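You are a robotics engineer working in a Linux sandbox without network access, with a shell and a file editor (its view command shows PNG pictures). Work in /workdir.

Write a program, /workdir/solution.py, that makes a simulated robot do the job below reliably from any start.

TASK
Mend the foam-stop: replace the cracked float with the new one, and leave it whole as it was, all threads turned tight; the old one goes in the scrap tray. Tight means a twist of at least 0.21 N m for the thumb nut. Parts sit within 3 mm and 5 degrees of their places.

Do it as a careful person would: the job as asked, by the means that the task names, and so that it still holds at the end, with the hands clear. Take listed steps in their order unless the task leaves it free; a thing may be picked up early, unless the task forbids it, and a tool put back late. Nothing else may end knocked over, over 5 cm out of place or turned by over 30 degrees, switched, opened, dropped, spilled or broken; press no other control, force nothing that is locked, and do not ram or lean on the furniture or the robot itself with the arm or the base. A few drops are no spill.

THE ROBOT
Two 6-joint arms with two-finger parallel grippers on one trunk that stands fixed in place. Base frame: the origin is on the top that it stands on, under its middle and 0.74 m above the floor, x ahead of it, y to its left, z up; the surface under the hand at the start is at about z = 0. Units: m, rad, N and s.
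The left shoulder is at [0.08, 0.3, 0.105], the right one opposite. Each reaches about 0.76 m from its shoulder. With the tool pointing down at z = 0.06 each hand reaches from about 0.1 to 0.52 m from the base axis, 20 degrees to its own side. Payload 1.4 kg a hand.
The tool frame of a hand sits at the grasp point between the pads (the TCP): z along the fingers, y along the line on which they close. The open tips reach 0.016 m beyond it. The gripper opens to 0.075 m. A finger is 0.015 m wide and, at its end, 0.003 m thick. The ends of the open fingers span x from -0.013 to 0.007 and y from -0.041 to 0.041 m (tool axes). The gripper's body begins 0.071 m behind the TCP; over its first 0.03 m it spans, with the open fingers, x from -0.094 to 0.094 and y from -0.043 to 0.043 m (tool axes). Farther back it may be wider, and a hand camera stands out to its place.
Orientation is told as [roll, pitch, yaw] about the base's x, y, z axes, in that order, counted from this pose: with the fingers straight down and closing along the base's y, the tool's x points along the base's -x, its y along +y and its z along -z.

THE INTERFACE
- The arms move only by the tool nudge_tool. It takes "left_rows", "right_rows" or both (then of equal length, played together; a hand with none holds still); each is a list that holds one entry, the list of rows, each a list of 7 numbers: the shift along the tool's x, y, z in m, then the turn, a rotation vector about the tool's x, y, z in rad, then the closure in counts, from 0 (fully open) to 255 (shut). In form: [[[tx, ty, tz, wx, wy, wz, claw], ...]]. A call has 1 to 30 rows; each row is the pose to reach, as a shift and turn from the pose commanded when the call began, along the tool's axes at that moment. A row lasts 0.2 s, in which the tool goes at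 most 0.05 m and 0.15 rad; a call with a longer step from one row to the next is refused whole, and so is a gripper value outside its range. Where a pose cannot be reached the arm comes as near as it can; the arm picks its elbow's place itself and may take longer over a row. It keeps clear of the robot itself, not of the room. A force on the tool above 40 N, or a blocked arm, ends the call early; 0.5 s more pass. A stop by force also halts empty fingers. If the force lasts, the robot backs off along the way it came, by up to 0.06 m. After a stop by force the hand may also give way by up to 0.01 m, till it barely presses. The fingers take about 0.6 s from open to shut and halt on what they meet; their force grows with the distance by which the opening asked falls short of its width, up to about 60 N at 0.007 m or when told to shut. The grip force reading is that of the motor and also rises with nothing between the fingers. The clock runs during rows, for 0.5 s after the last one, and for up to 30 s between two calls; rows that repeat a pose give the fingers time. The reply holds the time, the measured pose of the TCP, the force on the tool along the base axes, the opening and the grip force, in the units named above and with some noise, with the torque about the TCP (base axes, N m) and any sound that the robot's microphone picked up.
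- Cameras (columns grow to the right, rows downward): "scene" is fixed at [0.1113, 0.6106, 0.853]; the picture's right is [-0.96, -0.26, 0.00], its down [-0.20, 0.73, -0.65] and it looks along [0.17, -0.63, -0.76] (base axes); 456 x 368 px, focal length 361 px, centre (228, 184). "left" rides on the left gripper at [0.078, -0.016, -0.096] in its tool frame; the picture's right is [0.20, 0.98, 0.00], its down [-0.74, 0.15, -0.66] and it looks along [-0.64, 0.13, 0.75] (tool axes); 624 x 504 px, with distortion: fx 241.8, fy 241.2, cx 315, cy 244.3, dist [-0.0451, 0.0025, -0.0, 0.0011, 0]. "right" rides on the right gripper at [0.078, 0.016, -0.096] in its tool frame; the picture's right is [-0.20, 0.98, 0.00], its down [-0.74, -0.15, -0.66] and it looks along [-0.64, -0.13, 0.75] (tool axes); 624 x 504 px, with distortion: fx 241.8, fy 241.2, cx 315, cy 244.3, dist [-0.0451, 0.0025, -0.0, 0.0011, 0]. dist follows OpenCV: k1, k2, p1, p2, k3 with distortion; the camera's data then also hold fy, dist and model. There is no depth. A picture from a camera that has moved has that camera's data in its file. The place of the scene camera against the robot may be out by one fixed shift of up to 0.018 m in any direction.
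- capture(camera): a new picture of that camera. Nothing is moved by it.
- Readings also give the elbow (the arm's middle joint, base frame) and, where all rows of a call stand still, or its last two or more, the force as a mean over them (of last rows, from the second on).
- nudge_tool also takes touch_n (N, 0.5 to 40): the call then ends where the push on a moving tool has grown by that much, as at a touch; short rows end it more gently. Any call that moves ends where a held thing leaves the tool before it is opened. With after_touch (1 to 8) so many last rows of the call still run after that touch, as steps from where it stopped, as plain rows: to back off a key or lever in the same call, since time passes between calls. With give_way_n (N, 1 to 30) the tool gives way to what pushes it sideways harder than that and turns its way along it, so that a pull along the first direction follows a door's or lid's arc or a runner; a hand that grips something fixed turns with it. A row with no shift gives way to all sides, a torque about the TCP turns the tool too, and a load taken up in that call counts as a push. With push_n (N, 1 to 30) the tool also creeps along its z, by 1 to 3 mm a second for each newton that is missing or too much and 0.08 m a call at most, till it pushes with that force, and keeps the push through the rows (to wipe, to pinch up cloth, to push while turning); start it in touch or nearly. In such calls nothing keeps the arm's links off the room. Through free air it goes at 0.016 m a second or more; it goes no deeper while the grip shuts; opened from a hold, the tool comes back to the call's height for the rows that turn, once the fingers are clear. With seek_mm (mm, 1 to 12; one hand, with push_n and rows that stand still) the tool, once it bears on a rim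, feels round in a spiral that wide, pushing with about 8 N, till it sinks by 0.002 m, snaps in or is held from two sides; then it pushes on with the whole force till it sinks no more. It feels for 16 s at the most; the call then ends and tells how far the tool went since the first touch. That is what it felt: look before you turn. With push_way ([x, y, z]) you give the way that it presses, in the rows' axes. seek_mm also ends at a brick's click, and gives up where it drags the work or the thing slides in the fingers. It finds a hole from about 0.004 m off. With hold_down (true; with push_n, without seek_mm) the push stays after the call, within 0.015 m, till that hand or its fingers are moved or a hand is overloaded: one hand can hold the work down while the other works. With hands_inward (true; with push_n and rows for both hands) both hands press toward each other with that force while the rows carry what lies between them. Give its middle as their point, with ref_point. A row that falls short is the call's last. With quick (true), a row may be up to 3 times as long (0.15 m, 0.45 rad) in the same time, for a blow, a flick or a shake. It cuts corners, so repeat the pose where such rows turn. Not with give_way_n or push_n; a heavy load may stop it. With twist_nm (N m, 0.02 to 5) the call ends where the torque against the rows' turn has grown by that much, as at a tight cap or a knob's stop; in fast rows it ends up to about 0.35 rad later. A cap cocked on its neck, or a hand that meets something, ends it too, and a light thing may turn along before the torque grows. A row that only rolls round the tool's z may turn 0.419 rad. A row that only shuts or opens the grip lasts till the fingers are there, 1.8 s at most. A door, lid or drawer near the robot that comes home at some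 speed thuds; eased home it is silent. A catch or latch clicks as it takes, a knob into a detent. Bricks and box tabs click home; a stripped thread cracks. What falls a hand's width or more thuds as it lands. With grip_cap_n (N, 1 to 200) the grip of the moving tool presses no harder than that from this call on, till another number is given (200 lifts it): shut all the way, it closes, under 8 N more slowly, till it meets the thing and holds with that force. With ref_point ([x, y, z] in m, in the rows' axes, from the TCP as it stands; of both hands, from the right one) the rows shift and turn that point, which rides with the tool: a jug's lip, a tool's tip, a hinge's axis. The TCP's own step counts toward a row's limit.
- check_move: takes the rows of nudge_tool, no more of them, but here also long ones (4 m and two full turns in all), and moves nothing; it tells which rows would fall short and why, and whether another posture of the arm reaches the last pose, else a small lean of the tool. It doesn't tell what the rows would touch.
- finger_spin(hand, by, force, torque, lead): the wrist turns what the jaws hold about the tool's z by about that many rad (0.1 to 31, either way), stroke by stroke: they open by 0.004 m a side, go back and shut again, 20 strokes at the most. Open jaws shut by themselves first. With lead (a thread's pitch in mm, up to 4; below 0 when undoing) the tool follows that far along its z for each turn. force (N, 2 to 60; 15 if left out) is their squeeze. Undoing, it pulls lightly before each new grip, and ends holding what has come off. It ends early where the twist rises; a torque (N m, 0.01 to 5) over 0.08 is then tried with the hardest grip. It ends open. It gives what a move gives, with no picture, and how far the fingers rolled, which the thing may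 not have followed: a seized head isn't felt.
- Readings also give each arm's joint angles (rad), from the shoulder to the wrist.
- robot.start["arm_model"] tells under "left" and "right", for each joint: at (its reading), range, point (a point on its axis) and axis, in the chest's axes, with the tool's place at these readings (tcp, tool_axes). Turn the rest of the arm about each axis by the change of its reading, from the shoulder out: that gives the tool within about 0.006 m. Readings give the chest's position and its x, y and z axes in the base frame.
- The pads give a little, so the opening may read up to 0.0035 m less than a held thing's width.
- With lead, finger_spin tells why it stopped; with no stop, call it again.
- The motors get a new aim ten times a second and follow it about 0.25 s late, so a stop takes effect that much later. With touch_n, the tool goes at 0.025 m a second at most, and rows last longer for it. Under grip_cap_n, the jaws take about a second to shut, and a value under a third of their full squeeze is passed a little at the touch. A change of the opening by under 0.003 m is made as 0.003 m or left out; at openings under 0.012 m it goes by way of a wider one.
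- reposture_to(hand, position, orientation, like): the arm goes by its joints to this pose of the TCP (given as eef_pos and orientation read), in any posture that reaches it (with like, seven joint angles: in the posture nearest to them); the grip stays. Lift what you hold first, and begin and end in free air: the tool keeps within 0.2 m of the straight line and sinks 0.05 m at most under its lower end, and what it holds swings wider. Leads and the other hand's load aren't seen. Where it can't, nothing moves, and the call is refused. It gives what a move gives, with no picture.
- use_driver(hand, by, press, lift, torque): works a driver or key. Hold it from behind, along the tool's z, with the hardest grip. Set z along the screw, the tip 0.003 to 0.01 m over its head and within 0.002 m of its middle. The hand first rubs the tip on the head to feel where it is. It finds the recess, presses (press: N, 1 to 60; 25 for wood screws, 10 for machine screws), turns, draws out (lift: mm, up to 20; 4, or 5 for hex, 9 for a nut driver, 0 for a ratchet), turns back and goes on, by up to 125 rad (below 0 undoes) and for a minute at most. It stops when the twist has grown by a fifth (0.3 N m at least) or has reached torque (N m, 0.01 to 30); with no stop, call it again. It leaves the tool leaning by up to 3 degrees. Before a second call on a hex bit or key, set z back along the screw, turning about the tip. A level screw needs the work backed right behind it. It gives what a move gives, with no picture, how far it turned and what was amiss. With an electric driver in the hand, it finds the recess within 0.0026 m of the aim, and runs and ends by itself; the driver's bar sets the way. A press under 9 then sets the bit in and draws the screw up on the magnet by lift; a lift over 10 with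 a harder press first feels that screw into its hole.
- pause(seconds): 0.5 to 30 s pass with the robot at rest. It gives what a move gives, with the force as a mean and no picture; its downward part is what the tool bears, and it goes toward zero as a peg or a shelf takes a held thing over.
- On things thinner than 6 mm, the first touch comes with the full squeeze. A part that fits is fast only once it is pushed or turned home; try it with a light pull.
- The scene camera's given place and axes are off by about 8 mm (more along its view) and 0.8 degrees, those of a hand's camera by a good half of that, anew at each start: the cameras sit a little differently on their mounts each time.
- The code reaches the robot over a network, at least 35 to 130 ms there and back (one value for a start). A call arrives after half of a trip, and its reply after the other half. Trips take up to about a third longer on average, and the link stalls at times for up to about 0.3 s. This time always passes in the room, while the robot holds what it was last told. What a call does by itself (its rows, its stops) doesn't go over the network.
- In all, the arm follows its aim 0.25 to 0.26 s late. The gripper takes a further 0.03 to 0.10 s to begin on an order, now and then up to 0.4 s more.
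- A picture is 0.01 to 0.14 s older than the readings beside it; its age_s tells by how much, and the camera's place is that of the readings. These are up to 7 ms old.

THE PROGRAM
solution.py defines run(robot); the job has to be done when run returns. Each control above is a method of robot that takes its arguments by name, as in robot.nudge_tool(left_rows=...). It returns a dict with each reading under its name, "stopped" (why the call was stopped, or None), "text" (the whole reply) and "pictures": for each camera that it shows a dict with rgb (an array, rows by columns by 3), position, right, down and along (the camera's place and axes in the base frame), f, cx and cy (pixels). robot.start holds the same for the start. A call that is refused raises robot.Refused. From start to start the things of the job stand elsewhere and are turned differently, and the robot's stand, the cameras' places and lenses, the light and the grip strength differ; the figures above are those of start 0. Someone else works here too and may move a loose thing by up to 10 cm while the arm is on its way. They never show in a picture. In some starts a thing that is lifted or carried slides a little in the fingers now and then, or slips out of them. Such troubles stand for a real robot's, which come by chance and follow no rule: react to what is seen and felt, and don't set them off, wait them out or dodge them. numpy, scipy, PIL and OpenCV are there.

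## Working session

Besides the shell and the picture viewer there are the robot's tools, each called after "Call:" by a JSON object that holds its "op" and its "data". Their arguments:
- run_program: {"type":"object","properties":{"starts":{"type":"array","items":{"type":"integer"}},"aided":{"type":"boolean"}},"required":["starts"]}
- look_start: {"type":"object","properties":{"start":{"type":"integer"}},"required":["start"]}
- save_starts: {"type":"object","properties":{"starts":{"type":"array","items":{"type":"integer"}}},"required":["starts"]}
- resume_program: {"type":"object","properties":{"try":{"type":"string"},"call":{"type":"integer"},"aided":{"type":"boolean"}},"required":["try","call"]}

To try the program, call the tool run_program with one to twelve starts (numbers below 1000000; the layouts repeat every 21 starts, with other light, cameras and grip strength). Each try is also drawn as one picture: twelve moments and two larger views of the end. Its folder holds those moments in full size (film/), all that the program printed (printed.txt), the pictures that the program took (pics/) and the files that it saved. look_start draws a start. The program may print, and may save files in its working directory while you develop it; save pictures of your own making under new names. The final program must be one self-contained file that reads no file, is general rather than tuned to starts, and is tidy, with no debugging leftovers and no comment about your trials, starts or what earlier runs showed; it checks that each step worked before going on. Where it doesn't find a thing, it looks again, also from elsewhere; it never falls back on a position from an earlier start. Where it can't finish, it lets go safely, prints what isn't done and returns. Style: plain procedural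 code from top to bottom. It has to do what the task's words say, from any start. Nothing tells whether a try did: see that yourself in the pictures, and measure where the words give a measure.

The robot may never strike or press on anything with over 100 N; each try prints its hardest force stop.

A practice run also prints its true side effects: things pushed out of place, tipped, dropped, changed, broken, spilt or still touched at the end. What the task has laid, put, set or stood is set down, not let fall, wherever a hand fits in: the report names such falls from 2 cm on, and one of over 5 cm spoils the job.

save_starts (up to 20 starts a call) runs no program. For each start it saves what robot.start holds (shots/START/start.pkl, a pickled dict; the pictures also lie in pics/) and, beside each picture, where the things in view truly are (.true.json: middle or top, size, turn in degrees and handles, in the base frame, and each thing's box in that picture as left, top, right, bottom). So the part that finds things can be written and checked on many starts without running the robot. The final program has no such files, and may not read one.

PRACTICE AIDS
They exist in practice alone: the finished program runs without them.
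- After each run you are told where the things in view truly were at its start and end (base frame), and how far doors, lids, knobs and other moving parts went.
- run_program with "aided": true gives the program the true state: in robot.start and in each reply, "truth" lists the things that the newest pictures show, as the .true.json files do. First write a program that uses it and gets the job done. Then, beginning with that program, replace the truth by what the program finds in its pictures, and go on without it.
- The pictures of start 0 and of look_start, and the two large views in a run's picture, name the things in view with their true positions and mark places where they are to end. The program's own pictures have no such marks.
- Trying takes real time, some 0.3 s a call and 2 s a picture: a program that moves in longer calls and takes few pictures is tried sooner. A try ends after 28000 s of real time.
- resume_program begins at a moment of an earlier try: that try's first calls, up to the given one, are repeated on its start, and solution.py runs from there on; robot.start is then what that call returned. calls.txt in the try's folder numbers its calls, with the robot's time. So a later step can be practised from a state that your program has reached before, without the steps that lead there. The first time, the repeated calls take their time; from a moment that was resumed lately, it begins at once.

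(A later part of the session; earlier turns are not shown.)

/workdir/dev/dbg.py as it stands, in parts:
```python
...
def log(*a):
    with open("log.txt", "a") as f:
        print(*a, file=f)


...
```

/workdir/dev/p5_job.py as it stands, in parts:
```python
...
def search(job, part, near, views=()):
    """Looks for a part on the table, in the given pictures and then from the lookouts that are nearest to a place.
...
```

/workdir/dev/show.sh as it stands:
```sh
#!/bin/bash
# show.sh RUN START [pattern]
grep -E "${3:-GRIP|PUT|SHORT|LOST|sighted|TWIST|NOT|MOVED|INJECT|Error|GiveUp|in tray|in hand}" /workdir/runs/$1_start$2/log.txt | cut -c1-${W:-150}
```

```bash
cd /workdir/dev; cat > odd.py <<'E'
import glob,re,sys
for d in sorted(glob.glob('/workdir/runs/0*_start*'),key=lambda d:(d.split('/')[-1][:3],int(d.split('start')[-1]))):
    if int(d.split('/')[-1][:3])<int(sys.argv[1]): continue
    try: L=open(d+'/log.txt').read().splitlines()
    except: continue
    n=lambda p:sum(bool(re.search(p,l)) for l in L)
    kept=[(l.split()[1],float(l.split()[3])) for l in L if l.startswith('KEPT')]
    dur=' '.join('%s%.0f'%('R' if a[0].startswith('recover') else '',b[1]-a[1]) for a,b in zip([('ready',0)]+kept,kept))
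    tw=[l.split()[1] for l in L if 'twist' in l]
    print(d.split('/')[-1].ljust(14),dur.ljust(52),{k:v for k,v in dict(grip=n('GRIP')-4,put=n('PUT')-3,hand=n('in hand')-4,short=n('SHORT'),NOT=n('^NOT'),lost=n('LOST'),moved=n('MOVED'),room=n('MAKE')).items() if v},' '.join(tw))
E
python3 odd.py 46
```

```text
046_start36    41 118 25 26 40 34 32 26 17 R10                      {'grip': 3, 'put': 1, 'lost': 1} 0.07 0.11 0.12 0.23 0.24 0.27 0.31 0.49
046_start37    41 114 34 33 25 R15 37 32 34 32                      {'grip': 1, 'put': 1, 'lost': 1} 0.11 0.11 0.15 0.12 0.19 0.32 0.32 0.42
046_start40    41 122 27 26 40 33 26 28                             {} 0.08 0.08 0.14 0.21 0.27 0.35 0.42
046_start41    40 115 25 27 39 32 29 91 R8 12 R8 69 15 R9 54 R9     {'grip': 7, 'put': 5, 'hand': 3, 'NOT': 3, 'lost': 4} 0.01 0.06 0.06 0.11 0.15 0.23 0.21 0.28 0.33 0.43
046_start42    41 118 26 27 40 34 30 28                             {} 0.08 0.04 0.18 0.11 0.13 0.17 0.21 0.31 0.23 0.28 0.38
046_start43    43 112 R16 0 22 29 26 R11 34 33 28 29                {'grip': 1, 'hand': 5, 'lost': 2} 0.04 0.10 0.02 0.04 0.13 0.12 0.13 0.19 0.26 0.35 0.40
046_start44    43 123 26 28 40 33 31 28                             {} 0.01 -0.01 0.03 -0.00 -0.01 -0.05 0.06 -0.01 -0.01 -0.00 0.01 0.01 -0.01 -0.01 0.03 0.01 -0.01 0.01 0.09 0.07 0.07 0.14 0.17 0.17 0.26 0.34 0.38
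046_start45    41 116 24 26 39 33 28 26                             {} 0.02 0.07 0.08 0.11 0.08 0.13 0.23 0.24 0.26 0.34 0.43
046_start46    44 117 27 28 41 32 28 28                             {} -0.02 0.03 0.04 0.08 0.14 0.10 0.28 0.34 0.37
046_start47    43 120 25 28 39 32 29 29                             {} 0.05 0.10 0.10 0.08 0.08 0.14 0.34 0.31 0.37
046_start48    41 124 26 26 37 34 26 26                             {} 0.05 0.09 0.08 0.16 0.18 0.35 0.27 0.36 0.45
046_start1003  41 117 27 32 39 33 33 27                             {} 0.05 0.11 0.08 0.11 0.12 0.13 0.24 0.31 0.40
047_start49    115 119 25 26 38 45 27 27                            {'grip': 1} 0.02 0.10 0.07 0.10 0.17 0.28 0.28 0.32 0.42
047_start50    41 119 24 27 38 31 133 27                            {'grip': 1, 'short': 3} 0.04 0.04 0.04 0.07 0.12 0.11 0.16 0.23 0.36 0.35 0.39
047_start51    40 110 24 26 36 31 26 26                             {} 0.07 -0.04 -0.04 0.03 0.09 0.09 0.11 0.15 0.23 0.26 0.34 0.17
047_start52    42 117 26 27 40 31 28 27                             {} 0.15 0.11 0.21 0.20 0.26 0.36
047_start53    46 128 25 27 36 31 26 115                            {'grip': 2, 'put': 2, 'hand': 2, 'NOT': 2} -0.06 0.00 -0.03 -0.06 -0.04 -0.01 -0.02 0.01 -0.04 -0.07 -0.07 -0.07 -0.04 -0.01 -0.04 -0.06 0.01 -0.02 -0.04 -0.04 -0.06 0.02 -0.05 -0.07 -0.06 0.00 -0.06 -0.02 -0.04 -0.07 -0.02 -0.05 -0.07 -0.04 -0.00 0.01 -0.06 -0.10 -0.07 -0.04 -0.00 -0.05 -0.08 -0.06 -0.04 -0.06 -0.07 0.01 0.05 0.06 0.13 0.16 0.14 0.18 0.25 0.31 0.38
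047_start54    36 116 25 27 39 33 27 26                             {} 0.05 0.08 0.03 0.10 0.13 0.17 0.22 0.29 0.35 0.46
047_start55    35 108 R10 0 22 30 38 18 R71 65                      {'grip': -2, 'put': 18, 'hand': -4, 'short': 55, 'lost': 2} 
047_start56    42 114 25 28 39 32 26 27 20 R15 27 R12               {'grip': 3, 'put': 2, 'lost': 2} -0.02 0.03 0.12 0.08 0.15 0.15 0.27 0.40
047_start57    40 116 24 27 40 33 26 25                             {} -0.07 0.03 -0.05 -0.05 -0.01 0.00 -0.02 -0.02 -0.04 -0.04 -0.02 0.02 -0.03 -0.03 -0.05 -0.04 0.08 0.08 0.05 0.12 0.10 0.16 0.18 0.26 0.37
047_start58    44 125 29 35 40 35 34 29 16 R9                       {'grip': 1, 'lost': 1} 0.05 0.02 0.04 0.08 0.10 0.17 0.19 0.28 0.34 0.43
047_start59    43 112 26 27 40 34 28 27                             {} 0.05 0.05 0.07 0.08 0.12 0.20 0.21 0.34 0.36
047_start60    40 115 26 29 38 30 28 26                             {} 0.06 0.06 0.11 0.10 0.18 0.22 0.28 0.30 0.36
048_start55                                                         {'grip': -3, 'put': -2, 'hand': -4, 'short': 1, 'lost': 1} 
049_start61    41 117 24 28 40 32 27 26                             {} -0.00 0.05 0.06 0.06 0.11 0.20 0.27 0.26 0.29 0.23 0.23 0.37
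049_start62    41 118 26 27 39 33 29 27                             {} 0.08 0.06 0.06 0.14 0.12 0.20 0.28 0.27 0.29 0.41
049_start63    42 125 26 27 41 33 29 36                             {'grip': 1} 0.00 0.12 0.05 0.10 0.16 0.25 0.18 0.31 0.33 0.48
049_start64    42 115 26 29 37 32 28 28                             {} 0.00 0.01 -0.06 -0.03 -0.03 -0.05 -0.03 -0.01 -0.03 -0.04 -0.02 -0.04 -0.02 -0.08 -0.08 -0.06 0.02 -0.02 0.01 0.00 0.01 -0.03 -0.02 -0.01 0.04 -0.00 0.02 0.03 -0.03 -0.02 -0.01 0.02 -0.01 -0.02 -0.05 -0.06 -0.03 -0.02 0.01 -0.00 -0.00 -0.03 -0.04 -0.03 -0.03 0.03 -0.03 -0.04 0.11 0.08 0.10 0.23 0.23 0.26 0.37
049_start65    43 118 25 27 40 32 31 34                             {'grip': 2} -0.02 0.10 0.01 0.14 0.16 0.18 0.27 0.28 0.33 0.44
049_start66    42 118 24 27 38 33 12 R11 51 16 R12 87               {'grip': 5, 'put': 3, 'short': 1, 'lost': 2} 0.09 0.12 0.09 0.21 0.19 0.27 0.28 0.41
049_start67    40 117 27 27 41 31 27 27                             {} 0.06 0.09 0.08 0.12 0.15 0.19 0.26 0.32 0.40
049_start68    42 114 26 28 38 31 28 27                             {} 0.05 -0.00 0.06 0.09 0.13 0.20 0.20 0.28 0.31 0.40
049_start69    43 125 26 28 41 35 28 29                             {} -0.03 0.01 -0.03 0.07 0.03 0.05 0.09 0.13 0.20 0.18 0.24 0.32 0.33 0.38
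049_start70    114 119 27 27 39 35 27 27                            {} 0.10 0.19 0.23 0.27 0.28 0.25 0.36 0.52
049_start71    40 115 25 27 40 32 28 27                             {} 0.04 0.10 0.07 0.09 0.12 0.16 0.21 0.25 0.34 0.38
049_start72    42 117 25 28 39 33 28 14 R9 25 18 R17                {'grip': 5, 'put': 3, 'lost': 2} 0.01 0.04 0.05 0.04 0.04 0.08 0.16 0.21 0.24 0.29 0.36
```

```bash
cd /workdir/dev; grep -v "check\|^  fit\|TRUE" ../runs/047_start50/log.txt | sed -n '/KEPT refit_chamber/,/KEPT refit_cover/p' | cut -c1-250; echo; grep -B3 -A8 "twist 0.26" ../runs/047_start51/log.txt | cut -c1-200; echo; grep -v "check\|^  fit" ../runs/049_start66/log.txt | sed -n '/LOST cover/,/KEPT fasten/p' | cut -c1-200; W=150 ./show.sh 049 65 "GRIP|sighted|shut|feel"
```

```text
KEPT refit_chamber t 280.1
t=280 GRIP right chamber cost 0.1 z [ 0.42  0.02 -0.91] at [ 313.17 -286.46   79.53] after None
  sighted chamber [ 229.42 -297.69    0.  ] [0. 0.] 0.42
  sighted chamber [-12.64 297.72   0.  ] [-5.42 90.  ] 0.60
t=357 SHORT of [ 20.28  27.58 210.  ] right [ 23.5    9.07 211.61] tilt 15.3 y_z -0.2 open 0.075 grip 0.1 F [0.4, -1.0, -0.6] M [-0.03, -0.02, 0.01] None
     TEXT ["right hand out of reach, approached as far as the arm can: row 8 (row 8: the arm would meet the robot's body; short by 0.014 m and 0.0 rad)"]
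t=358 SHORT of [ 20.28  27.58 210.  ] right [ 23.5    9.07 211.61] tilt 15.3 y_z -0.2 open 0.075 grip 0.0 F [0.8, -0.8, -0.5] M [-0.02, -0.01, -0.01] None
     TEXT ["right hand out of reach, approached as far as the arm can: row 1 (row 1: the arm would meet the robot's body; short by 0.018 m and 0.017 rad)"]
t=359 SHORT of [ 20.28  27.58 210.  ] right [ 23.5    9.07 211.61] tilt 15.3 y_z -0.2 open 0.075 grip 0.0 F [-0.2, -1.5, -0.2] M [0.02, -0.01, 0.06] None
     TEXT ["right hand out of reach, approached as far as the arm can: row 1 (row 1: the arm would meet the robot's body; short by 0.019 m and 0.017 rad)"]
  sighted chamber [ 224.64 -287.53    0.  ] [0. 0.] 0.53
t=387 GRIP right chamber cost 0.4 z [ 0.42 -0.08 -0.91] at [ 222.56 -287.13   79.53] after None
  sighted chamber [ 226.69 -294.33    0.  ] [0. 0.] 0.22
t=394 feel 79.5 right [ 224.59 -293.84   79.63] tilt 24.9 y_z 0.0 open 0.075 grip 0.0 F [0.3, 0.0, 0.0] M [0.01, 0.0, -0.01] None
t=397 shut on chamber right [ 224.99 -293.74   79.71] tilt 25.1 y_z 0.0 open 0.0523 grip 25.9 F [0.7, -0.1, 1.0] M [-0.03, 0.03, 0.0] None
     in hand [ 0.2  -0.27 -0.96 -0.17 -0.17  0.  ] 0.81 50
     off [-0.71  0.16 -0.12] None
     off [ 0.74 -0.19  0.59] None
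     off [-0.21 -0.16  0.83] None
     off [0.61 0.66 0.62] None
t=410 feel 121.0 right [ 295.51 -153.81  121.71] tilt 25.0 y_z 0.4 open 0.0523 grip 25.3 F [0.2, 0.6, -0.4] M [-0.03, -0.01, 0.01] None
     seated chamber [ 0.19 -0.08  0.53]
     uneven False
KEPT refit_cover t 412.9

     twist 0.11 at -0.30
     twist 0.15 at -0.22
     twist 0.23 at -0.15
     twist 0.26 at -0.07
     twist 0.34 at -0.00
     twist 0.17 at 0.10
TWIST 0.33946700060649393 turns 6.116902327841415
  fit 54 unit [(0.8, 228)]
  fit 55 seated thumb nut [(0.55, 29)]
     seated thumb nut [ 0.19 -0.34 -0.22]
     TRUE thumb nut [0.295, -0.152, 0.158] yaw -80.0 tilt 0
     uneven False

t=372 LOST cover right [ 313.93 -213.92  212.87] tilt 14.7 y_z -0.1 open 0.036 grip 0.0 F [0.2, 1.3, 0.4] M [0.0, -0.01, 0.0] stopped in row 20 (right hand): the held thing left the tool; the commande
     TEXT ['heard: thud', 'stopped in row 20 (right hand): the held thing left the tool; the commanded pose is now the measured one']
KEPT recover_cover t 372.3
     seated cover [-0.07  0.17  0.27]
     seated cover [-0.13  0.11 -6.21]
  sighted cover [ 313.98 -411.38    0.  ] [-82.91 180.  ] 0.36
  sighted cover [ 311.61 -412.63    0.  ] [-107.28  180.  ] 0.32
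KEPT refit_cover t 384.4
t=384 GRIP right cover cost 3.5 z [ 0.63 -0.28 -0.72] at [ 307.18 -410.64   20.04] after -1.5707963267948966
  sighted cover [ 311.82 -409.64    0.  ] [-126.42  180.  ] 0.15
t=391 feel 20.0 right [ 308.71 -407.81   18.  ] tilt 44.1 y_z -0.1 open 0.075 grip 0.1 F [-1.5, 0.1, -0.2] M [-0.04, -0.05, -0.01] None
t=394 shut on cover right [ 306.72 -407.91   19.32] tilt 44.1 y_z 0.2 open 0.0546 grip 22.1 F [0.2, 0.0, 0.7] M [-0.01, -0.06, -0.01] None
t=394 PUT cover [ 273.86 -438.78    0.  ] z [-0.39 -0.6  -0.7 ]
     bare [ 273.86 -438.78    0.  ] 0.24920127795527156 1.0 0.0 0.16514567
t=402 feel 29.4 right [ 278.33 -433.64   35.  ] tilt 46.8 y_z -0.1 open 0.0546 grip 22.2 F [-0.4, 1.0, 2.3] M [-0.02, 0.0, -0.02] None
t=403 feel 29.4 right [ 278.11 -433.75   34.82] tilt 46.9 y_z -0.1 open 0.0546 grip 22.7 F [0.0, 0.8, 4.0] M [-0.02, 0.04, 0.01] None
  sighted cover [ 265.71 -438.31    0.  ] [-121.76   90.  ] 0.19
t=405 GRIP right cover cost 4.9 z [ 0.34  0.55 -0.77] at [ 261.53 -445.05   35.66] after 0.0
  sighted cover [ 265.17 -433.59    0.  ] [-122.08   90.  ] 0.20
t=429 feel 35.7 right [ 260.09 -439.2    38.43] tilt 40.3 y_z -0.2 open 0.0735 grip 0.0 F [-0.6, -0.5, 0.5] M [-0.07, 0.14, 0.02] None
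t=433 shut on cover right [ 259.21 -437.51   36.69] tilt 40.3 y_z -1.2 open 0.0549 grip 22.3 F [-1.2, 0.1, 2.1] M [0.05, 0.11, -0.01] None
t=433 PUT cover [ 273.86 -438.78    0.  ] z [ 0.63 -0.43 -0.65]
     bare [ 273.86 -438.78    0.  ] 1.0 1.0 0.0 0.25596318
t=441 feel 14.0 right [ 273.31 -437.25   21.08] tilt 51.6 y_z -0.2 open 0.0549 grip 22.1 F [0.9, -1.1, 1.8] M [0.01, 0.03, 0.02] None
t=442 feel 14.0 right [ 271.79 -437.31   20.86] tilt 51.6 y_z -0.1 open 0.0549 grip 22.1 F [0.5, 0.2, 1.7] M [0.0, -0.01, 0.0] None
t=445 SHORT of [ 267.46 -435.35   56.4 ] right [ 261.1  -431.69   45.  ] tilt 48.0 y_z 0.2 open 0.0729 grip 0.1 F [-0.3, 0.2, -0.2] M [-0.02, -0.04, -0.01] None
     TEXT []
  sighted cover [ 280.26 -444.56    0.  ] [0. 0.] 0.15
t=445 GRIP right cover cost 0.1 z [ 0.22 -0.14 -0.97] at [ 279.18 -443.85   21.33] after None
  sighted cover [ 279.34 -443.41    0.  ] [0. 0.] 0.17
t=452 feel 21.3 right [ 277.59 -442.9    22.6 ] tilt 14.9 y_z -0.2 open 0.0729 grip 0.0 F [0.1, -0.1, -0.3] M [0.03, -0.01, 0.01] None
t=455 shut on cover right [ 278.07 -442.61   19.88] tilt 14.9 y_z 0.2 open 0.0549 grip 22.5 F [-0.3, -0.3, 0.8] M [0.02, 0.0, -0.02] None
     in hand [-0.81 -0.18  0.44 -0.16  0.03  0.  ] 0.75 80
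     off [-0.15  0.43  0.31] None
     off [ 0.04  0.52 -1.09] None
     off [-0.07  0.54  1.82] None
     off [-0.01 -0.48 -1.6 ] None
t=468 feel 142.4 right [ 294.73 -151.42  144.78] tilt 14.9 y_z 0.6 open 0.0549 grip 22.0 F [0.2, -0.3, 0.8] M [0.02, 0.02, -0.04] stopped in row 8 (right hand): the force on the tool changed by as muc
     seated cover [ 0.22 -0.11 -0.15]
     TRUE chamber cover [0.295, -0.152, 0.137] yaw -95.0 tilt 0
     uneven 0.0
KEPT fasten_thumb_nut t 471.4
  sighted new float [ 363.62 -302.19    0.  ] [0. 0.] 0.33
  sighted new float [ 361.68 -302.7     0.  ] [0. 0.] 0.32
t=132 feel 189.7 right [ 296.   -151.05  170.19] tilt 1.2 y_z 1.1 open 0.031 grip 23.8 F [-0.4, -0.1, 1.6] M [0.04, -0.02, 0.0] stopped in row 3 (righ
t=133 feel 169.7 right [ 296.   -150.94  170.1 ] tilt 0.2 y_z 0.1 open 0.031 grip 23.6 F [0.8, 1.5, 1.4] M [-0.17, 0.16, -0.04] None
t=146 feel 189.7 right [ 301.9  -149.63  189.79] tilt 1.5 y_z -1.1 open 0.0308 grip 23.5 F [0.0, -0.5, -0.6] M [0.03, 0.04, 0.0] None
t=158 feel 13.7 right [ 187.39 -496.6    18.83] tilt 0.5 y_z 0.5 open 0.0308 grip 23.6 F [-0.1, -0.3, 1.1] M [0.02, -0.01, -0.03] stopped in row 8 (ri
  sighted thumb nut [ 185.74 -496.17    0.  ] [0. 0.] 0.17
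t=171 shut on cover right [ 296.04 -152.5   146.93] tilt 15.5 y_z -0.0 open 0.0553 grip 24.3 F [-0.1, 0.5, -0.1] M [0.01, 0.0, -0.02] None
t=174 feel 195.6 right [ 294.9  -152.21  194.04] tilt 15.1 y_z -0.0 open 0.0553 grip 23.7 F [-0.1, -0.1, -1.5] M [0.0, -0.03, 0.02] None
t=183 feel 17.7 right [ 263.25 -417.37   22.18] tilt 15.7 y_z 0.0 open 0.0553 grip 23.9 F [0.4, -0.1, 0.6] M [-0.01, 0.02, -0.02] stopped in row 8 (ri
  sighted cover [ 263.69 -418.25    0.  ] [0. 0.] 0.17
t=196 shut on chamber right [ 294.26 -151.57  120.66] tilt 25.2 y_z -0.2 open 0.0517 grip 25.7 F [-0.2, 0.2, 1.2] M [0.03, 0.07, 0.01] None
t=202 feel 253.5 right [ 294.43 -154.59  251.41] tilt 25.0 y_z 0.1 open 0.0517 grip 25.7 F [-0.3, 0.3, -1.6] M [-0.01, 0.01, -0.02] None
t=210 feel 74.7 right [ 377.2  -403.12   77.37] tilt 25.2 y_z -0.1 open 0.0517 grip 25.6 F [-1.2, 0.7, 2.5] M [0.01, 0.12, -0.03] None
  sighted chamber [ 378.16 -402.97    0.  ] [0. 0.] 0.20
t=229 shut on old float left [ 294.63 -147.84   79.49] tilt 44.7 y_z 0.0 open 0.032 grip 25.6 F [0.2, 0.4, 0.2] M [-0.02, -0.02, 0.0] None
t=235 feel 206.2 left [ 295.2  -147.63  205.42] tilt 45.2 y_z 0.0 open 0.032 grip 25.5 F [-0.5, 1.2, -1.3] M [-0.02, -0.02, 0.02] None
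t=248 feel 29.8 left [362.95 317.43  33.88] tilt 45.7 y_z 0.0 open 0.032 grip 25.6 F [-0.3, 1.2, 0.8] M [-0.01, 0.02, 0.0] None
t=255 GRIP right new float cost 0.4 z [ 0.5  -0.   -0.87] at [ 359.18 -302.68   35.33] after None
  sighted new float [ 358.48 -301.53    0.  ] [0. 0.] 0.17
t=262 feel 35.3 right [ 355.73 -301.35   36.42] tilt 30.0 y_z -0.1 open 0.0598 grip 0.1 F [0.3, 0.2, 0.0] M [0.03, 0.0, -0.04] None
t=265 shut on new float right [ 356.18 -301.61   33.83] tilt 29.9 y_z 0.1 open 0.032 grip 23.7 F [0.3, 0.0, -0.6] M [0.0, 0.0, 0.04] None
t=281 feel 81.3 right [ 290.38 -154.7    86.7 ] tilt 28.9 y_z 0.4 open 0.032 grip 24.1 F [0.8, -0.5, 0.3] M [0.01, 0.0, 0.01] stopped in row 23 (right
t=282 feel 81.3 right [ 290.66 -155.29   86.19] tilt 29.4 y_z 0.5 open 0.032 grip 23.6 F [0.4, -0.5, -0.1] M [0.0, 0.04, -0.01] stopped in row 2 (righ
t=286 GRIP right chamber cost 0.1 z [ 0.4  -0.13 -0.91] at [ 376.15 -402.32   79.53] after None
  sighted chamber [ 378.17 -403.43    0.  ] [0. 0.] 0.21
t=294 feel 79.5 right [ 376.16 -402.91   80.2 ] tilt 24.9 y_z 0.0 open 0.0751 grip 0.1 F [-2.5, 0.3, -0.6] M [0.02, 0.07, -0.02] None
t=297 shut on chamber right [ 375.81 -403.1    78.03] tilt 24.9 y_z 0.0 open 0.0517 grip 26.5 F [-0.4, 0.4, 0.0] M [0.02, 0.03, 0.0] None
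t=312 feel 116.9 right [ 294.23 -153.04  121.52] tilt 24.8 y_z -0.0 open 0.0517 grip 26.1 F [0.4, 0.6, 0.5] M [0.03, 0.01, -0.03] stopped in row 2 (ri
t=313 feel 116.9 right [ 294.71 -153.43  121.31] tilt 24.8 y_z -0.0 open 0.0517 grip 26.6 F [-0.5, -0.4, 4.2] M [0.03, 0.03, -0.02] None
t=316 GRIP right cover cost 0.1 z [ 0.22 -0.13 -0.97] at [ 262.57 -417.6    21.33] after None
  sighted cover [ 286.58 -366.53    0.  ] [0. 0.] 0.17
t=322 GRIP right cover cost 0.1 z [ 0.25 -0.07 -0.97] at [ 285.34 -366.16   21.33] after None
  sighted cover [ 298.72 -341.41    0.  ] [0. 0.] 0.17
t=325 GRIP right cover cost 0.1 z [ 0.25 -0.04 -0.97] at [ 297.45 -341.19   21.33] after None
  sighted cover [ 298.87 -341.13    0.  ] [0. 0.] 0.17
t=331 feel 21.3 right [ 297.82 -340.85   21.79] tilt 15.0 y_z 0.0 open 0.0747 grip 0.0 F [-0.6, 0.0, 0.3] M [0.02, 0.01, 0.03] None
t=334 shut on cover right [ 296.5  -340.55   19.22] tilt 14.8 y_z -0.1 open 0.0549 grip 23.5 F [-0.5, 0.1, 0.2] M [-0.03, 0.01, 0.04] None
t=347 feel 141.7 right [ 294.17 -153.16  144.62] tilt 15.5 y_z 0.2 open 0.0549 grip 23.7 F [-0.5, 0.3, 4.7] M [-0.02, 0.17, -0.04] None
t=350 GRIP right thumb nut cost 0.2 z [ 0.08 -0.13 -0.99] at [ 185.32 -495.51   20.44] after None
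  sighted thumb nut [ 186.14 -496.54    0.  ] [0. 0.] 0.17
t=360 feel 20.4 right [ 185.1  -495.41   19.96] tilt 8.9 y_z 0.1 open 0.0583 grip 0.1 F [-0.9, 0.8, -0.2] M [-0.02, 0.0, -0.03] None
t=363 shut on thumb nut right [ 186.55 -495.91   20.21] tilt 9.0 y_z 0.2 open 0.0311 grip 25.1 F [0.0, 1.9, -0.1] M [0.0, 0.03, -0.04] None
t=377 feel 172.4 right [ 296.97 -152.51  172.59] tilt 8.7 y_z 0.2 open 0.031 grip 23.7 F [0.8, 0.6, 0.6] M [0.03, 0.07, 0.0] None
```

```bash
cd /workdir/dev; sed -n '/KEPT refit_chamber/,/t=394/p' ../runs/047_start50/log.txt | grep -v check | cut -c1-110; ls ../runs/047_start50/ | grep "_chamber.jpg" | tr '\n' ' '
```

```text
KEPT refit_chamber t 280.1
t=280 GRIP right chamber cost 0.1 z [ 0.42  0.02 -0.91] at [ 313.17 -286.46   79.53] after None
  fit 41 chamber [(0.41, 31)]
  fit 42 chamber [(0.44, 22)]
  fit 43 chamber [(0.42, 33)]
  fit 44 chamber [(0.55, 43)]
  fit 45 chamber [(0.61, 46)]
  fit 46 chamber [(0.45, 35)]
  fit 47 chamber [(0.63, 49)]
  fit 48 chamber [(0.23, 18)]
  fit 49 chamber [(0.33, 25)]
  fit 50 chamber [(0.72, 55)]
  sighted chamber [ 229.42 -297.69    0.  ] [0. 0.] 0.42
     TRUE clear chamber [0.226, -0.292, 0.045] yaw -120.0 tilt 0
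  fit 51 chamber [(0.37, 28)]
  fit 52 chamber [(0.76, 59)]
  sighted chamber [-12.64 297.72   0.  ] [-5.42 90.  ] 0.60
     TRUE clear chamber [0.226, -0.292, 0.045] yaw -120.0 tilt 0
t=357 SHORT of [ 20.28  27.58 210.  ] right [ 23.5    9.07 211.61] tilt 15.3 y_z -0.2 open 0.075 grip 0.1 F [0
     TEXT ["right hand out of reach, approached as far as the arm can: row 8 (row 8: the arm would meet the ro
t=358 SHORT of [ 20.28  27.58 210.  ] right [ 23.5    9.07 211.61] tilt 15.3 y_z -0.2 open 0.075 grip 0.0 F [0
     TEXT ["right hand out of reach, approached as far as the arm can: row 1 (row 1: the arm would meet the ro
t=359 SHORT of [ 20.28  27.58 210.  ] right [ 23.5    9.07 211.61] tilt 15.3 y_z -0.2 open 0.075 grip 0.0 F [-
     TEXT ["right hand out of reach, approached as far as the arm can: row 1 (row 1: the arm would meet the ro
  fit 53 chamber [(0.49, 38)]
  fit 54 chamber [(0.5, 39)]
  fit 55 chamber [(0.88, 67)]
  sighted chamber [ 224.64 -287.53    0.  ] [0. 0.] 0.53
     TRUE clear chamber [0.226, -0.292, 0.045] yaw -120.0 tilt 0
t=387 GRIP right chamber cost 0.4 z [ 0.42 -0.08 -0.91] at [ 222.56 -287.13   79.53] after None
  fit 56 chamber [(0.86, 57)]
  sighted chamber [ 226.69 -294.33    0.  ] [0. 0.] 0.22
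     TRUE clear chamber [0.226, -0.292, 0.045] yaw -120.0 tilt 0
t=394 feel 79.5 right [ 224.59 -293.84   79.63] tilt 24.9 y_z 0.0 open 0.075 grip 0.0 F [0.3, 0.0, 0.0] M [0.0
d032_chamber.jpg d041_chamber.jpg d042_chamber.jpg d043_chamber.jpg d044_chamber.jpg d045_chamber.jpg d046_chamber.jpg d047_chamber.jpg d048_chamber.jpg d049_chamber.jpg d050_chamber.jpg d051_chamber.jpg d052_chamber.jpg d053_chamber.jpg d054_chamber.jpg d055_chamber.jpg d056_chamber.jpg d058_held_chamber.jpg d060_seated_chamber.jpg 
```

```bash
cd /workdir/dev; ls; wc -l p*.py; ls ../runs/047_start50 | head -100
```

```text
build.py
c1.py
crop.py
dbg.py
ds.py
ds2.py
ds3.py
e1.py
e10.py
e2.py
e3.py
e4.py
e5.py
e6.py
e7.py
e8.py
e9.py
ed.py
fitm.py
g1.py
g2.py
g3.py
g4.py
g5.py
g6.py
g7.py
h1.py
h2.py
h3.py
inject.py
k1.py
k2.py
k3.py
k4.py
kin.py
lint.py
m1.py
m2.py
m3.py
mont.py
odd.py
off.pkl
old
p1_geom.py
p2_vis.py
p3_arm.py
p4_parts.py
p5_job.py
r1.py
r2.py
s1.py
sfm.py
show.sh
slips.py
t1.py
t10.py
t2.py
t3.py
t4.py
t5.py
t6.py
t7.py
t8.py
t9.py
vm.py
w1.py
w10.py
w2.py
w3.py
w4.py
w5.py
w6.py
w7.py
w8.py
w9.py
  117 p1_geom.py
  222 p2_vis.py
  302 p3_arm.py
  339 p4_parts.py
  892 p5_job.py
 1872 total
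calls.txt
d001_tool.jpg
d002_guess_unit.jpg
d003_unit.jpg
d004_tool.jpg
d005_unit.jpg
d006_tool.jpg
d007_unit.jpg
d008_tool.jpg
d009_unit.jpg
d010_tool.jpg
d011_unit.jpg
d012_tool.jpg
d013_unit.jpg
d014_tool.jpg
d015_unit.jpg
d016_tool.jpg
d017_unit.jpg
d018_tool.jpg
d019_unit.jpg
d020_tool.jpg
d021_unit.jpg
d022_tray.jpg
d023_new_float.jpg
d024_new_float.jpg
d025_new_float.jpg
d026_new_float.jpg
d027_unit.jpg
d028_thumb_nut.jpg
d029_unit.jpg
d030_cover.jpg
d031_unit.jpg
d032_chamber.jpg
d033_unit.jpg
d034_tray.jpg
d035_tray.jpg
d036_new_float.jpg
d037_unit.jpg
d038_held_new_float.jpg
d039_unit.jpg
d040_seated_new_float.jpg
d041_chamber.jpg
d042_chamber.jpg
d043_chamber.jpg
d044_chamber.jpg
d045_chamber.jpg
d046_chamber.jpg
d047_chamber.jpg
d048_chamber.jpg
d049_chamber.jpg
d050_chamber.jpg
d051_chamber.jpg
d052_chamber.jpg
d053_chamber.jpg
d054_chamber.jpg
d055_chamber.jpg
d056_chamber.jpg
d057_unit.jpg
d058_held_chamber.jpg
d059_unit.jpg
d060_seated_chamber.jpg
d061_cover.jpg
d062_unit.jpg
d063_held_cover.jpg
d064_unit.jpg
d065_seated_cover.jpg
d066_thumb_nut.jpg
d067_unit.jpg
d068_held_thumb_nut.jpg
d069_unit.jpg
d070_seated_thumb_nut.jpg
fasten_thumb_nut.pkl
film
film.png
log.txt
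pics
printed.txt
refit_chamber.pkl
refit_cover.pkl
refit_new_float.pkl
remove_chamber.pkl
remove_cover.pkl
remove_thumb_nut.pkl
scrap_old_float.pkl
solution.py
```

```bash
cd /workdir/dev; cat p1_geom.py p2_vis.py
```

```text
"""Mends the foam-stop: takes off the thumb nut, the cover and the chamber, sets the cracked float into the scrap
tray, puts the new float on, fits the chamber and the cover again and turns the thumb nut tight.

Known shapes are fitted to the hand cameras' pictures; that finds the things and calibrates the arms.
Poses are 4 x 4 matrices in the base frame. A heading is an angle about the upright, from straight ahead.
"""
from contextlib import suppress
from itertools import permutations, product
from types import SimpleNamespace

import cv2
import numpy as np

JOINTS = [0, 1, 3, 4, 5, 6]
DOWN = np.diag([-1.0, 1.0, -1.0])
UP = np.array([0.0, 0.0, 1.0])
DEG = np.pi / 180


# Geometry

def rot(w):
    return cv2.Rodrigues(np.asarray(w, float).reshape(3, 1))[0]


def rotvec(R):
    v = np.array([R[2, 1] - R[1, 2], R[0, 2] - R[2, 0], R[1, 0] - R[0, 1]]) / 2
    s, c = np.linalg.norm(v), (np.trace(R) - 1) / 2
    if s < 1e-6:
        return v if c > 0 else cv2.Rodrigues(np.ascontiguousarray(R))[0].ravel()
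    return v / s * np.arctan2(s, c)


def frame(p=(0, 0, 0), R=None):
    T = np.eye(4)
    T[:3, 3] = p
    if R is not None:
        T[:3, :3] = R
    return T


def inv(T):
    return frame(-T[:3, :3].T @ T[:3, 3], T[:3, :3].T)


def step(d):
    return frame(d[:3], rot(d[3:]))


def gap(A, B):
    """Shift and turn from pose A to pose B, along A's axes."""
    D = inv(A) @ B
    return np.r_[D[:3, 3], rotvec(D[:3, :3])]


def place(T, X):
    return np.asarray(X) @ T[:3, :3].T + T[:3, 3]


def unit(v):
    return v / np.linalg.norm(v)


def aim(p, heading, tilt, roll=0.0):
    """Tool pose at p with the fingers leaning from straight down by tilt toward heading."""
    return frame(p, rot([0, 0, heading]) @ rot([0, -tilt, 0]) @ DOWN @ rot([0, 0, roll]))


def chain(model, chest, q):
    """Tool pose, joint points and joint axes for six joint angles."""
    T, points, axes = frame(chest), [], []
    for j, angle in zip(JOINTS, q):
        a, p = unit(np.array(model["axis"][j])), np.array(model["point"][j])
        points.append(place(T, p))
        axes.append(T[:3, :3] @ a)
        R = rot(a * (angle - model["at"][j]))
        T = T @ frame(p - R @ p, R)
    u, _, vt = np.linalg.svd(np.array(model["tool_axes"]).T)
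    return T @ frame(model["tcp"], u @ vt), np.array(points), np.array(axes)


def read_pose(reply, hand):
    roll, pitch, yaw = reply[hand + "_orientation"]
    return frame(reply[hand + "_eef_pos"], rot([0, 0, yaw]) @ rot([0, pitch, 0]) @ rot([roll, 0, 0]) @ DOWN)


def camera_pose(pic):
    u, _, vt = np.linalg.svd(np.array([pic["right"], pic["down"], pic["along"]]).T)
    return frame(pic["position"], u @ vt)


def to_pixels(pic, P):
    """Pixels of points given in the camera's frame."""
    z = np.maximum(P[..., 2], 1e-3)
    x, y = P[..., 0] / z, P[..., 1] / z
    k1, k2, p1, p2, k3 = pic.get("dist", np.zeros(5))
    r2 = np.minimum(x * x + y * y, 4.0)
    k = 1 + r2 * (k1 + r2 * (k2 + r2 * k3))
    u = x * k + 2 * p1 * x * y + p2 * (r2 + 2 * x * x)
    v = y * k + p1 * (r2 + 2 * y * y) + 2 * p2 * x * y
    return np.stack([pic["f"] * u + pic["cx"], pic.get("fy", pic["f"]) * v + pic["cy"]], -1)


def to_rays(pic, uv):
    K = np.array([[pic["f"], 0, pic["cx"]], [0, pic.get("fy", pic["f"]), pic["cy"]], [0, 0, 1.0]])
    xy = cv2.undistortPoints(np.array(uv, float).reshape(-1, 1, 2), K, np.array(pic.get("dist", np.zeros(5)), float))
    return np.c_[xy[:, 0], np.ones(len(xy))]


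def lathe(*profile, n=48):
    """Corner points of a solid of revolution; the profile is (radius, height) in mm."""
    a = np.arange(n) * 2 * np.pi / n
    return np.concatenate([np.c_[r * np.cos(a), r * np.sin(a), np.full(n, z)] for r, z in profile]) / 1000


def box(x, y, z):
    return np.array([[a, b, c] for a in x for b in y for c in z]) / 1000
from p1_geom import *
# ---- cut


# Fitting outlines to pictures

def make_view(pic):
    """A picture with its colour maps; each map is high on one kind of surface."""
    rgb = pic["rgb"].astype(np.float32)
    soft = cv2.GaussianBlur(rgb, (0, 0), 0.8)
    r, g, b = soft[..., 0], soft[..., 1], soft[..., 2]
    cool = (b - r) / (b + r + 12)
    red = (r - g) / (r + g + 12)
    light = np.log(soft.max(2) + 12)
    warm = np.log((r + 8) / (g + 8))
    yellow = np.log((g + 8) / (b + 8)) - 2 * warm
    wood = (warm > 0.15) & (warm < 0.5) & (np.abs(yellow) < 0.4) & (r > 65)
    lit = r > 65
    if wood.any():
        warm, yellow = warm - np.median(warm[wood]), yellow - np.median(yellow[wood])
        lit |= r > 0.42 * np.median(r[wood])
    maps = {
        "blue": np.clip((cool - 0.02) / 0.3, 0, 1),
        "steel": np.clip((cool + 0.5) / 0.4, 0, 1) * np.clip((0.3 - cool) / 0.1, 0, 1),
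        "red": np.clip((red - 0.22) / 0.16, 0, 1),
        "ochre": np.clip(yellow / 0.55, 0, 1) * (warm > -0.05) * (warm < 0.3) * (r > 40),
        "dark": np.clip((5.0 - light) / 1.0, 0, 1),
        "wood": ((warm > -0.11) & lit).astype(np.float32),
        "brown": (r - b) / (r + 200),
        "tan": np.log((r + 8) / (b + 8)),
        "bore": -1.5 * light,
        "light": light,
        "white": 2.5 * np.log(cv2.GaussianBlur(rgb[..., 2], (0, 0), 1.0) + 20),
    }
    return {"pic": pic, "rgb": cv2.GaussianBlur(rgb, (0, 0), 0.6), "maps": maps}


def sample(image, uv):
    uv = uv.astype(np.float32)
    return cv2.remap(image, uv[..., 0], uv[..., 1], cv2.INTER_LINEAR, borderMode=cv2.BORDER_REPLICATE)


def outline(pic, T, X, spacing=2.5):
    """Points of a convex solid along its outline in the picture, their pixels and outward normals."""
    P = place(T, X)
    if P[:, 2].min() < 0.01:
        return np.zeros((0, 3)), np.zeros((0, 2)), np.zeros((0, 2))
    xy = P[:, :2] / P[:, 2:] * pic["f"]
    a = cv2.convexHull(xy.astype(np.float32), returnPoints=False).ravel()
    b = np.roll(a, -1)
    length = np.linalg.norm(xy[b] - xy[a], axis=1) + 1e-9
    ends = np.cumsum(length)
    s = np.arange(0.5, ends[-1], max(spacing, ends[-1] / 400))
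    k = np.searchsorted(ends, s)
    share = 1 - (ends[k] - s) / length[k]
    za, zb = P[a[k], 2], P[b[k], 2]
    share = share * za / (share * za + (1 - share) * zb)
    along = X[b[k]] - X[a[k]]
    points = X[a[k]] + along * share[:, None]
    uv = to_pixels(pic, place(T, points))
    t = to_pixels(pic, place(T, points + along * 0.01)) - uv
    normals = np.c_[t[:, 1], -t[:, 0]] / (np.linalg.norm(t, axis=1)[:, None] + 1e-12)
    return points, uv, normals


def near_half(pic, T, X):
    """Points on the near side of a ring, their pixels and normals."""
    eye = inv(T)[:2, 3] - X[:, :2]
    near = (X[:, :2] * eye).sum(1) > 0.25 * np.linalg.norm(X[:, :2], axis=1) * np.linalg.norm(eye, axis=1)
    uv = to_pixels(pic, place(T, X))
    t = np.roll(uv, -1, 0) - np.roll(uv, 1, 0)
    normals = np.c_[t[:, 1], -t[:, 0]] / (np.linalg.norm(t, axis=1)[:, None] + 1e-12)
    return X[near], uv[near], normals[near]


def paint(pic, T, X, mask, grow=0):
    """Marks the pixels that a convex solid covers."""
    P = place(T, X)
    P[:, 2] = np.maximum(P[:, 2], 0.011)
    uv = outline(pic, np.eye(4), P, 4)[1]
    if len(uv) > 2:
        poly = np.round(np.clip(uv, -3000, 3000) * 8).astype(np.int32)
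        cv2.fillPoly(mask, [poly], 1, shift=3)
        if grow:
            cv2.polylines(mask, [poly], True, 1, 2 * grow + 1, shift=3)
    return mask


def facing_eye(T, X):
    """How squarely the end face that bears this circle is turned to the camera, from -1 to 1."""
    return unit(inv(T)[:3, 3] - X.mean(0))[2] * np.sign(X[0, 2] - 0.001)


def visible_edges(view, T, shapes):
    """Outline points of the shapes; each solid is hidden by the view's cover, by the later ones and by those of its
    own colour. A bore is a circle on an end face, and white is a painted ring."""
    pic, cover, found = view["pic"], view["hidden"].copy(), []
    for k, (X, colour) in reversed(list(enumerate(shapes))):
        solid = colour not in ("white", "bore")
        if colour and (solid or colour == "white" or facing_eye(T, X) > 0.1):
            points, uv, normals = (near_half if colour == "white" else outline)(pic, T, X)
            hidden = cover
            for Y in [Y for Y, other in shapes[:k] if solid and other == colour]:
                hidden = paint(pic, T, Y, hidden.copy(), 1)
            ok = in_sight({"hidden": hidden}, uv)
            if ok.any():
                found.append((colour, points[ok], uv[ok], normals[ok]))
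        if solid:
            paint(pic, T, X, cover, 2)
    return found


def contrast(view, colour, uv, n):
    """How much the picture looks like that edge, or like a white line, at these pixels."""
    m = view["maps"][colour]
    inner, outer = sample(m, uv - 3 * n), sample(m, uv + 3 * n)
    if colour == "white":
        return np.clip(sample(m, uv) - np.maximum(inner, outer), -0.1, 0.6)
    return np.clip(inner - outer, -1, 1)


def best_shift(view, T, shapes, reach):
    """The shift in pixels at which the outlines lie best on edges of their colours, and its score."""
    grid = np.arange(-reach, reach + 1, 2.0)
    shifts = np.stack(np.meshgrid(grid, grid), -1).reshape(-1, 1, 2)
    score = np.zeros(len(shifts))
    for colour, _, uv, n in visible_edges(view, T, shapes):
        score += contrast(view, colour, shifts + uv, n).mean(1) * np.sqrt(len(uv))
    return shifts[np.argmax(score), 0], score.max()


def find_edges(view, colour, uv, normals, reach):
    """For each point, the distance along its normal to the edge of that colour, and how clear it is."""
    s = np.arange(-reach - 3, reach + 3.01, 0.5)
    line = uv[:, None] + s[None, :, None] * normals[:, None]
    rgb, m = sample(view["rgb"], line), sample(view["maps"][colour], line)
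    if colour == "white":
        before, here, after = m[:, 5:-7], m[:, 6:-6], m[:, 7:-5]
        strength = np.clip(here - np.maximum(m[:, :-12], m[:, 12:]), 0, 1)
    else:
        change = np.linalg.norm(rgb[:, 2:] - rgb[:, :-2], axis=2)
        before, here, after = change[:, 4:-6], change[:, 5:-5], change[:, 6:-4]
        strength = np.clip(m[:, 2:-10] - m[:, 10:-2], 0, 1) * here / (here + (2 if colour == "bore" else 6))
    s = s[6:-6]
    score = ((here >= before) & (here > after)) * strength * np.exp(-0.7 * (s / reach) ** 2)
    i, k = np.arange(len(uv)), np.argmax(score, 1)
    a, b, c = before[i, k], here[i, k], after[i, k]
    return s[k] + 0.25 * np.clip((a - c) / (a - 2 * b + c - 1e-6), -1, 1), np.clip(score[i, k] / 0.3 - 0.2, 0, 1)


def fit_pose(view, shapes, guess, spread, seek=0, start=None):
    """Fits the outlines of shapes to the picture. Poses are in the camera's frame, spread is the doubt about the
    guess along its own axes (six deviations or a covariance) and seek how many pixels it may be off."""
    pic = view["pic"]
    spread = np.asarray(spread, float)
    prior = np.diag(spread ** -2.0) if spread.ndim == 1 else np.linalg.inv(spread)
    T = guess.copy() if start is None else start.copy()
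    shift = best_shift(view, T, shapes, seek)[0] if seek else None
    result = {"T": T, "info": np.zeros((6, 6)), "pull": np.zeros(6), "share": 0.0, "count": 0, "lines": []}
    for reach in ([0] if seek else []) + [7, 5, 4, 3, 2.5, 2.5]:
        edges = visible_edges(view, T, shapes)
        if sum(len(e[1]) for e in edges) < 12:
            return result
        X, uv, n = (np.concatenate([e[k] for e in edges]) for k in (1, 2, 3))
        if reach:
            offset, clear = np.concatenate([find_edges(view, e[0], e[2], e[3], reach) for e in edges], 1)
        else:
            offset, clear = n @ shift, np.full(len(n), 0.2)
        J = np.stack([((to_pixels(pic, place(T @ step(d), X)) - uv) * n).sum(1) for d in np.eye(6) * 1e-5], 1) / 1e-5
        d, home = np.zeros(6), gap(T, guess)
        for _ in range(5):
            miss = offset - J @ d
            w = clear / (1 + (miss / (0.15 * reach ** 1.5 if reach else 20)) ** 2) ** 1.5
            info = J.T @ (J * w[:, None])
            d = np.linalg.solve(info + prior, J.T @ (w * offset) + prior @ home)
        T = T @ step(d)
    miss = offset - J @ d
    good = (np.abs(miss) < 1.0) & (clear > 0.2)
    lines = np.split(good, np.cumsum([len(e[1]) for e in edges])[:-1])[::-1]
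    result.update(T=T, info=info, pull=J.T @ (w * miss), share=good.mean(), count=int(good.sum()), lines=lines)
    result["dbg"] = (uv + n * offset[:, None], good, miss, X)
    return result


def blobs(view, colour, least, level=0.55):
    """Outlines and areas of the patches of one colour, the largest first."""
    mask = ((view["maps"][colour] > level) & (view["hidden"] == 0)).astype(np.uint8)
    mask = cv2.morphologyEx(mask, cv2.MORPH_OPEN, np.ones((3, 3), np.uint8))
    hulls = [cv2.convexHull(c) for c in cv2.findContours(mask, cv2.RETR_EXTERNAL, cv2.CHAIN_APPROX_SIMPLE)[0]]
    found = [(h[:, 0].astype(float), cv2.contourArea(h)) for h in hulls]
    return sorted((b for b in found if b[1] >= least), key=lambda b: -b[1])


def middle(hull):
    m = cv2.moments(hull.astype(np.float32))
    return np.array([m["m10"], m["m01"]]) / m["m00"]


def at_height(view, uv, z):
    """Where the rays through these pixels reach height z; rays that never do end far away."""
    eye, rays = view["camera"][:3, 3], to_rays(view["pic"], uv) @ view["camera"][:3, :3].T
    return eye + rays * ((eye[2] - z) / np.maximum(-rays[:, 2], 1e-3))[:, None]


def pixels_of(view, P):
    return to_pixels(view["pic"], place(inv(view["camera"]), P))


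def seen_area(view, T, X):
    uv = outline(view["pic"], inv(view["camera"]) @ T, X, 4)[1]
    return cv2.contourArea(uv.astype(np.float32)) if len(uv) > 2 else 0.0


def in_picture(view, uv):
    h, w = view["hidden"].shape
    return (uv[..., 0] > 4) & (uv[..., 0] < w - 5) & (uv[..., 1] > 4) & (uv[..., 1] < h - 5)


def in_sight(view, uv):
    h, w = view["hidden"].shape
    u, v = np.clip(uv[..., 0] + 0.5, 0, w - 1).astype(int), np.clip(uv[..., 1] + 0.5, 0, h - 1).astype(int)
    return in_picture(view, uv) & (view["hidden"][v, u] == 0)
```

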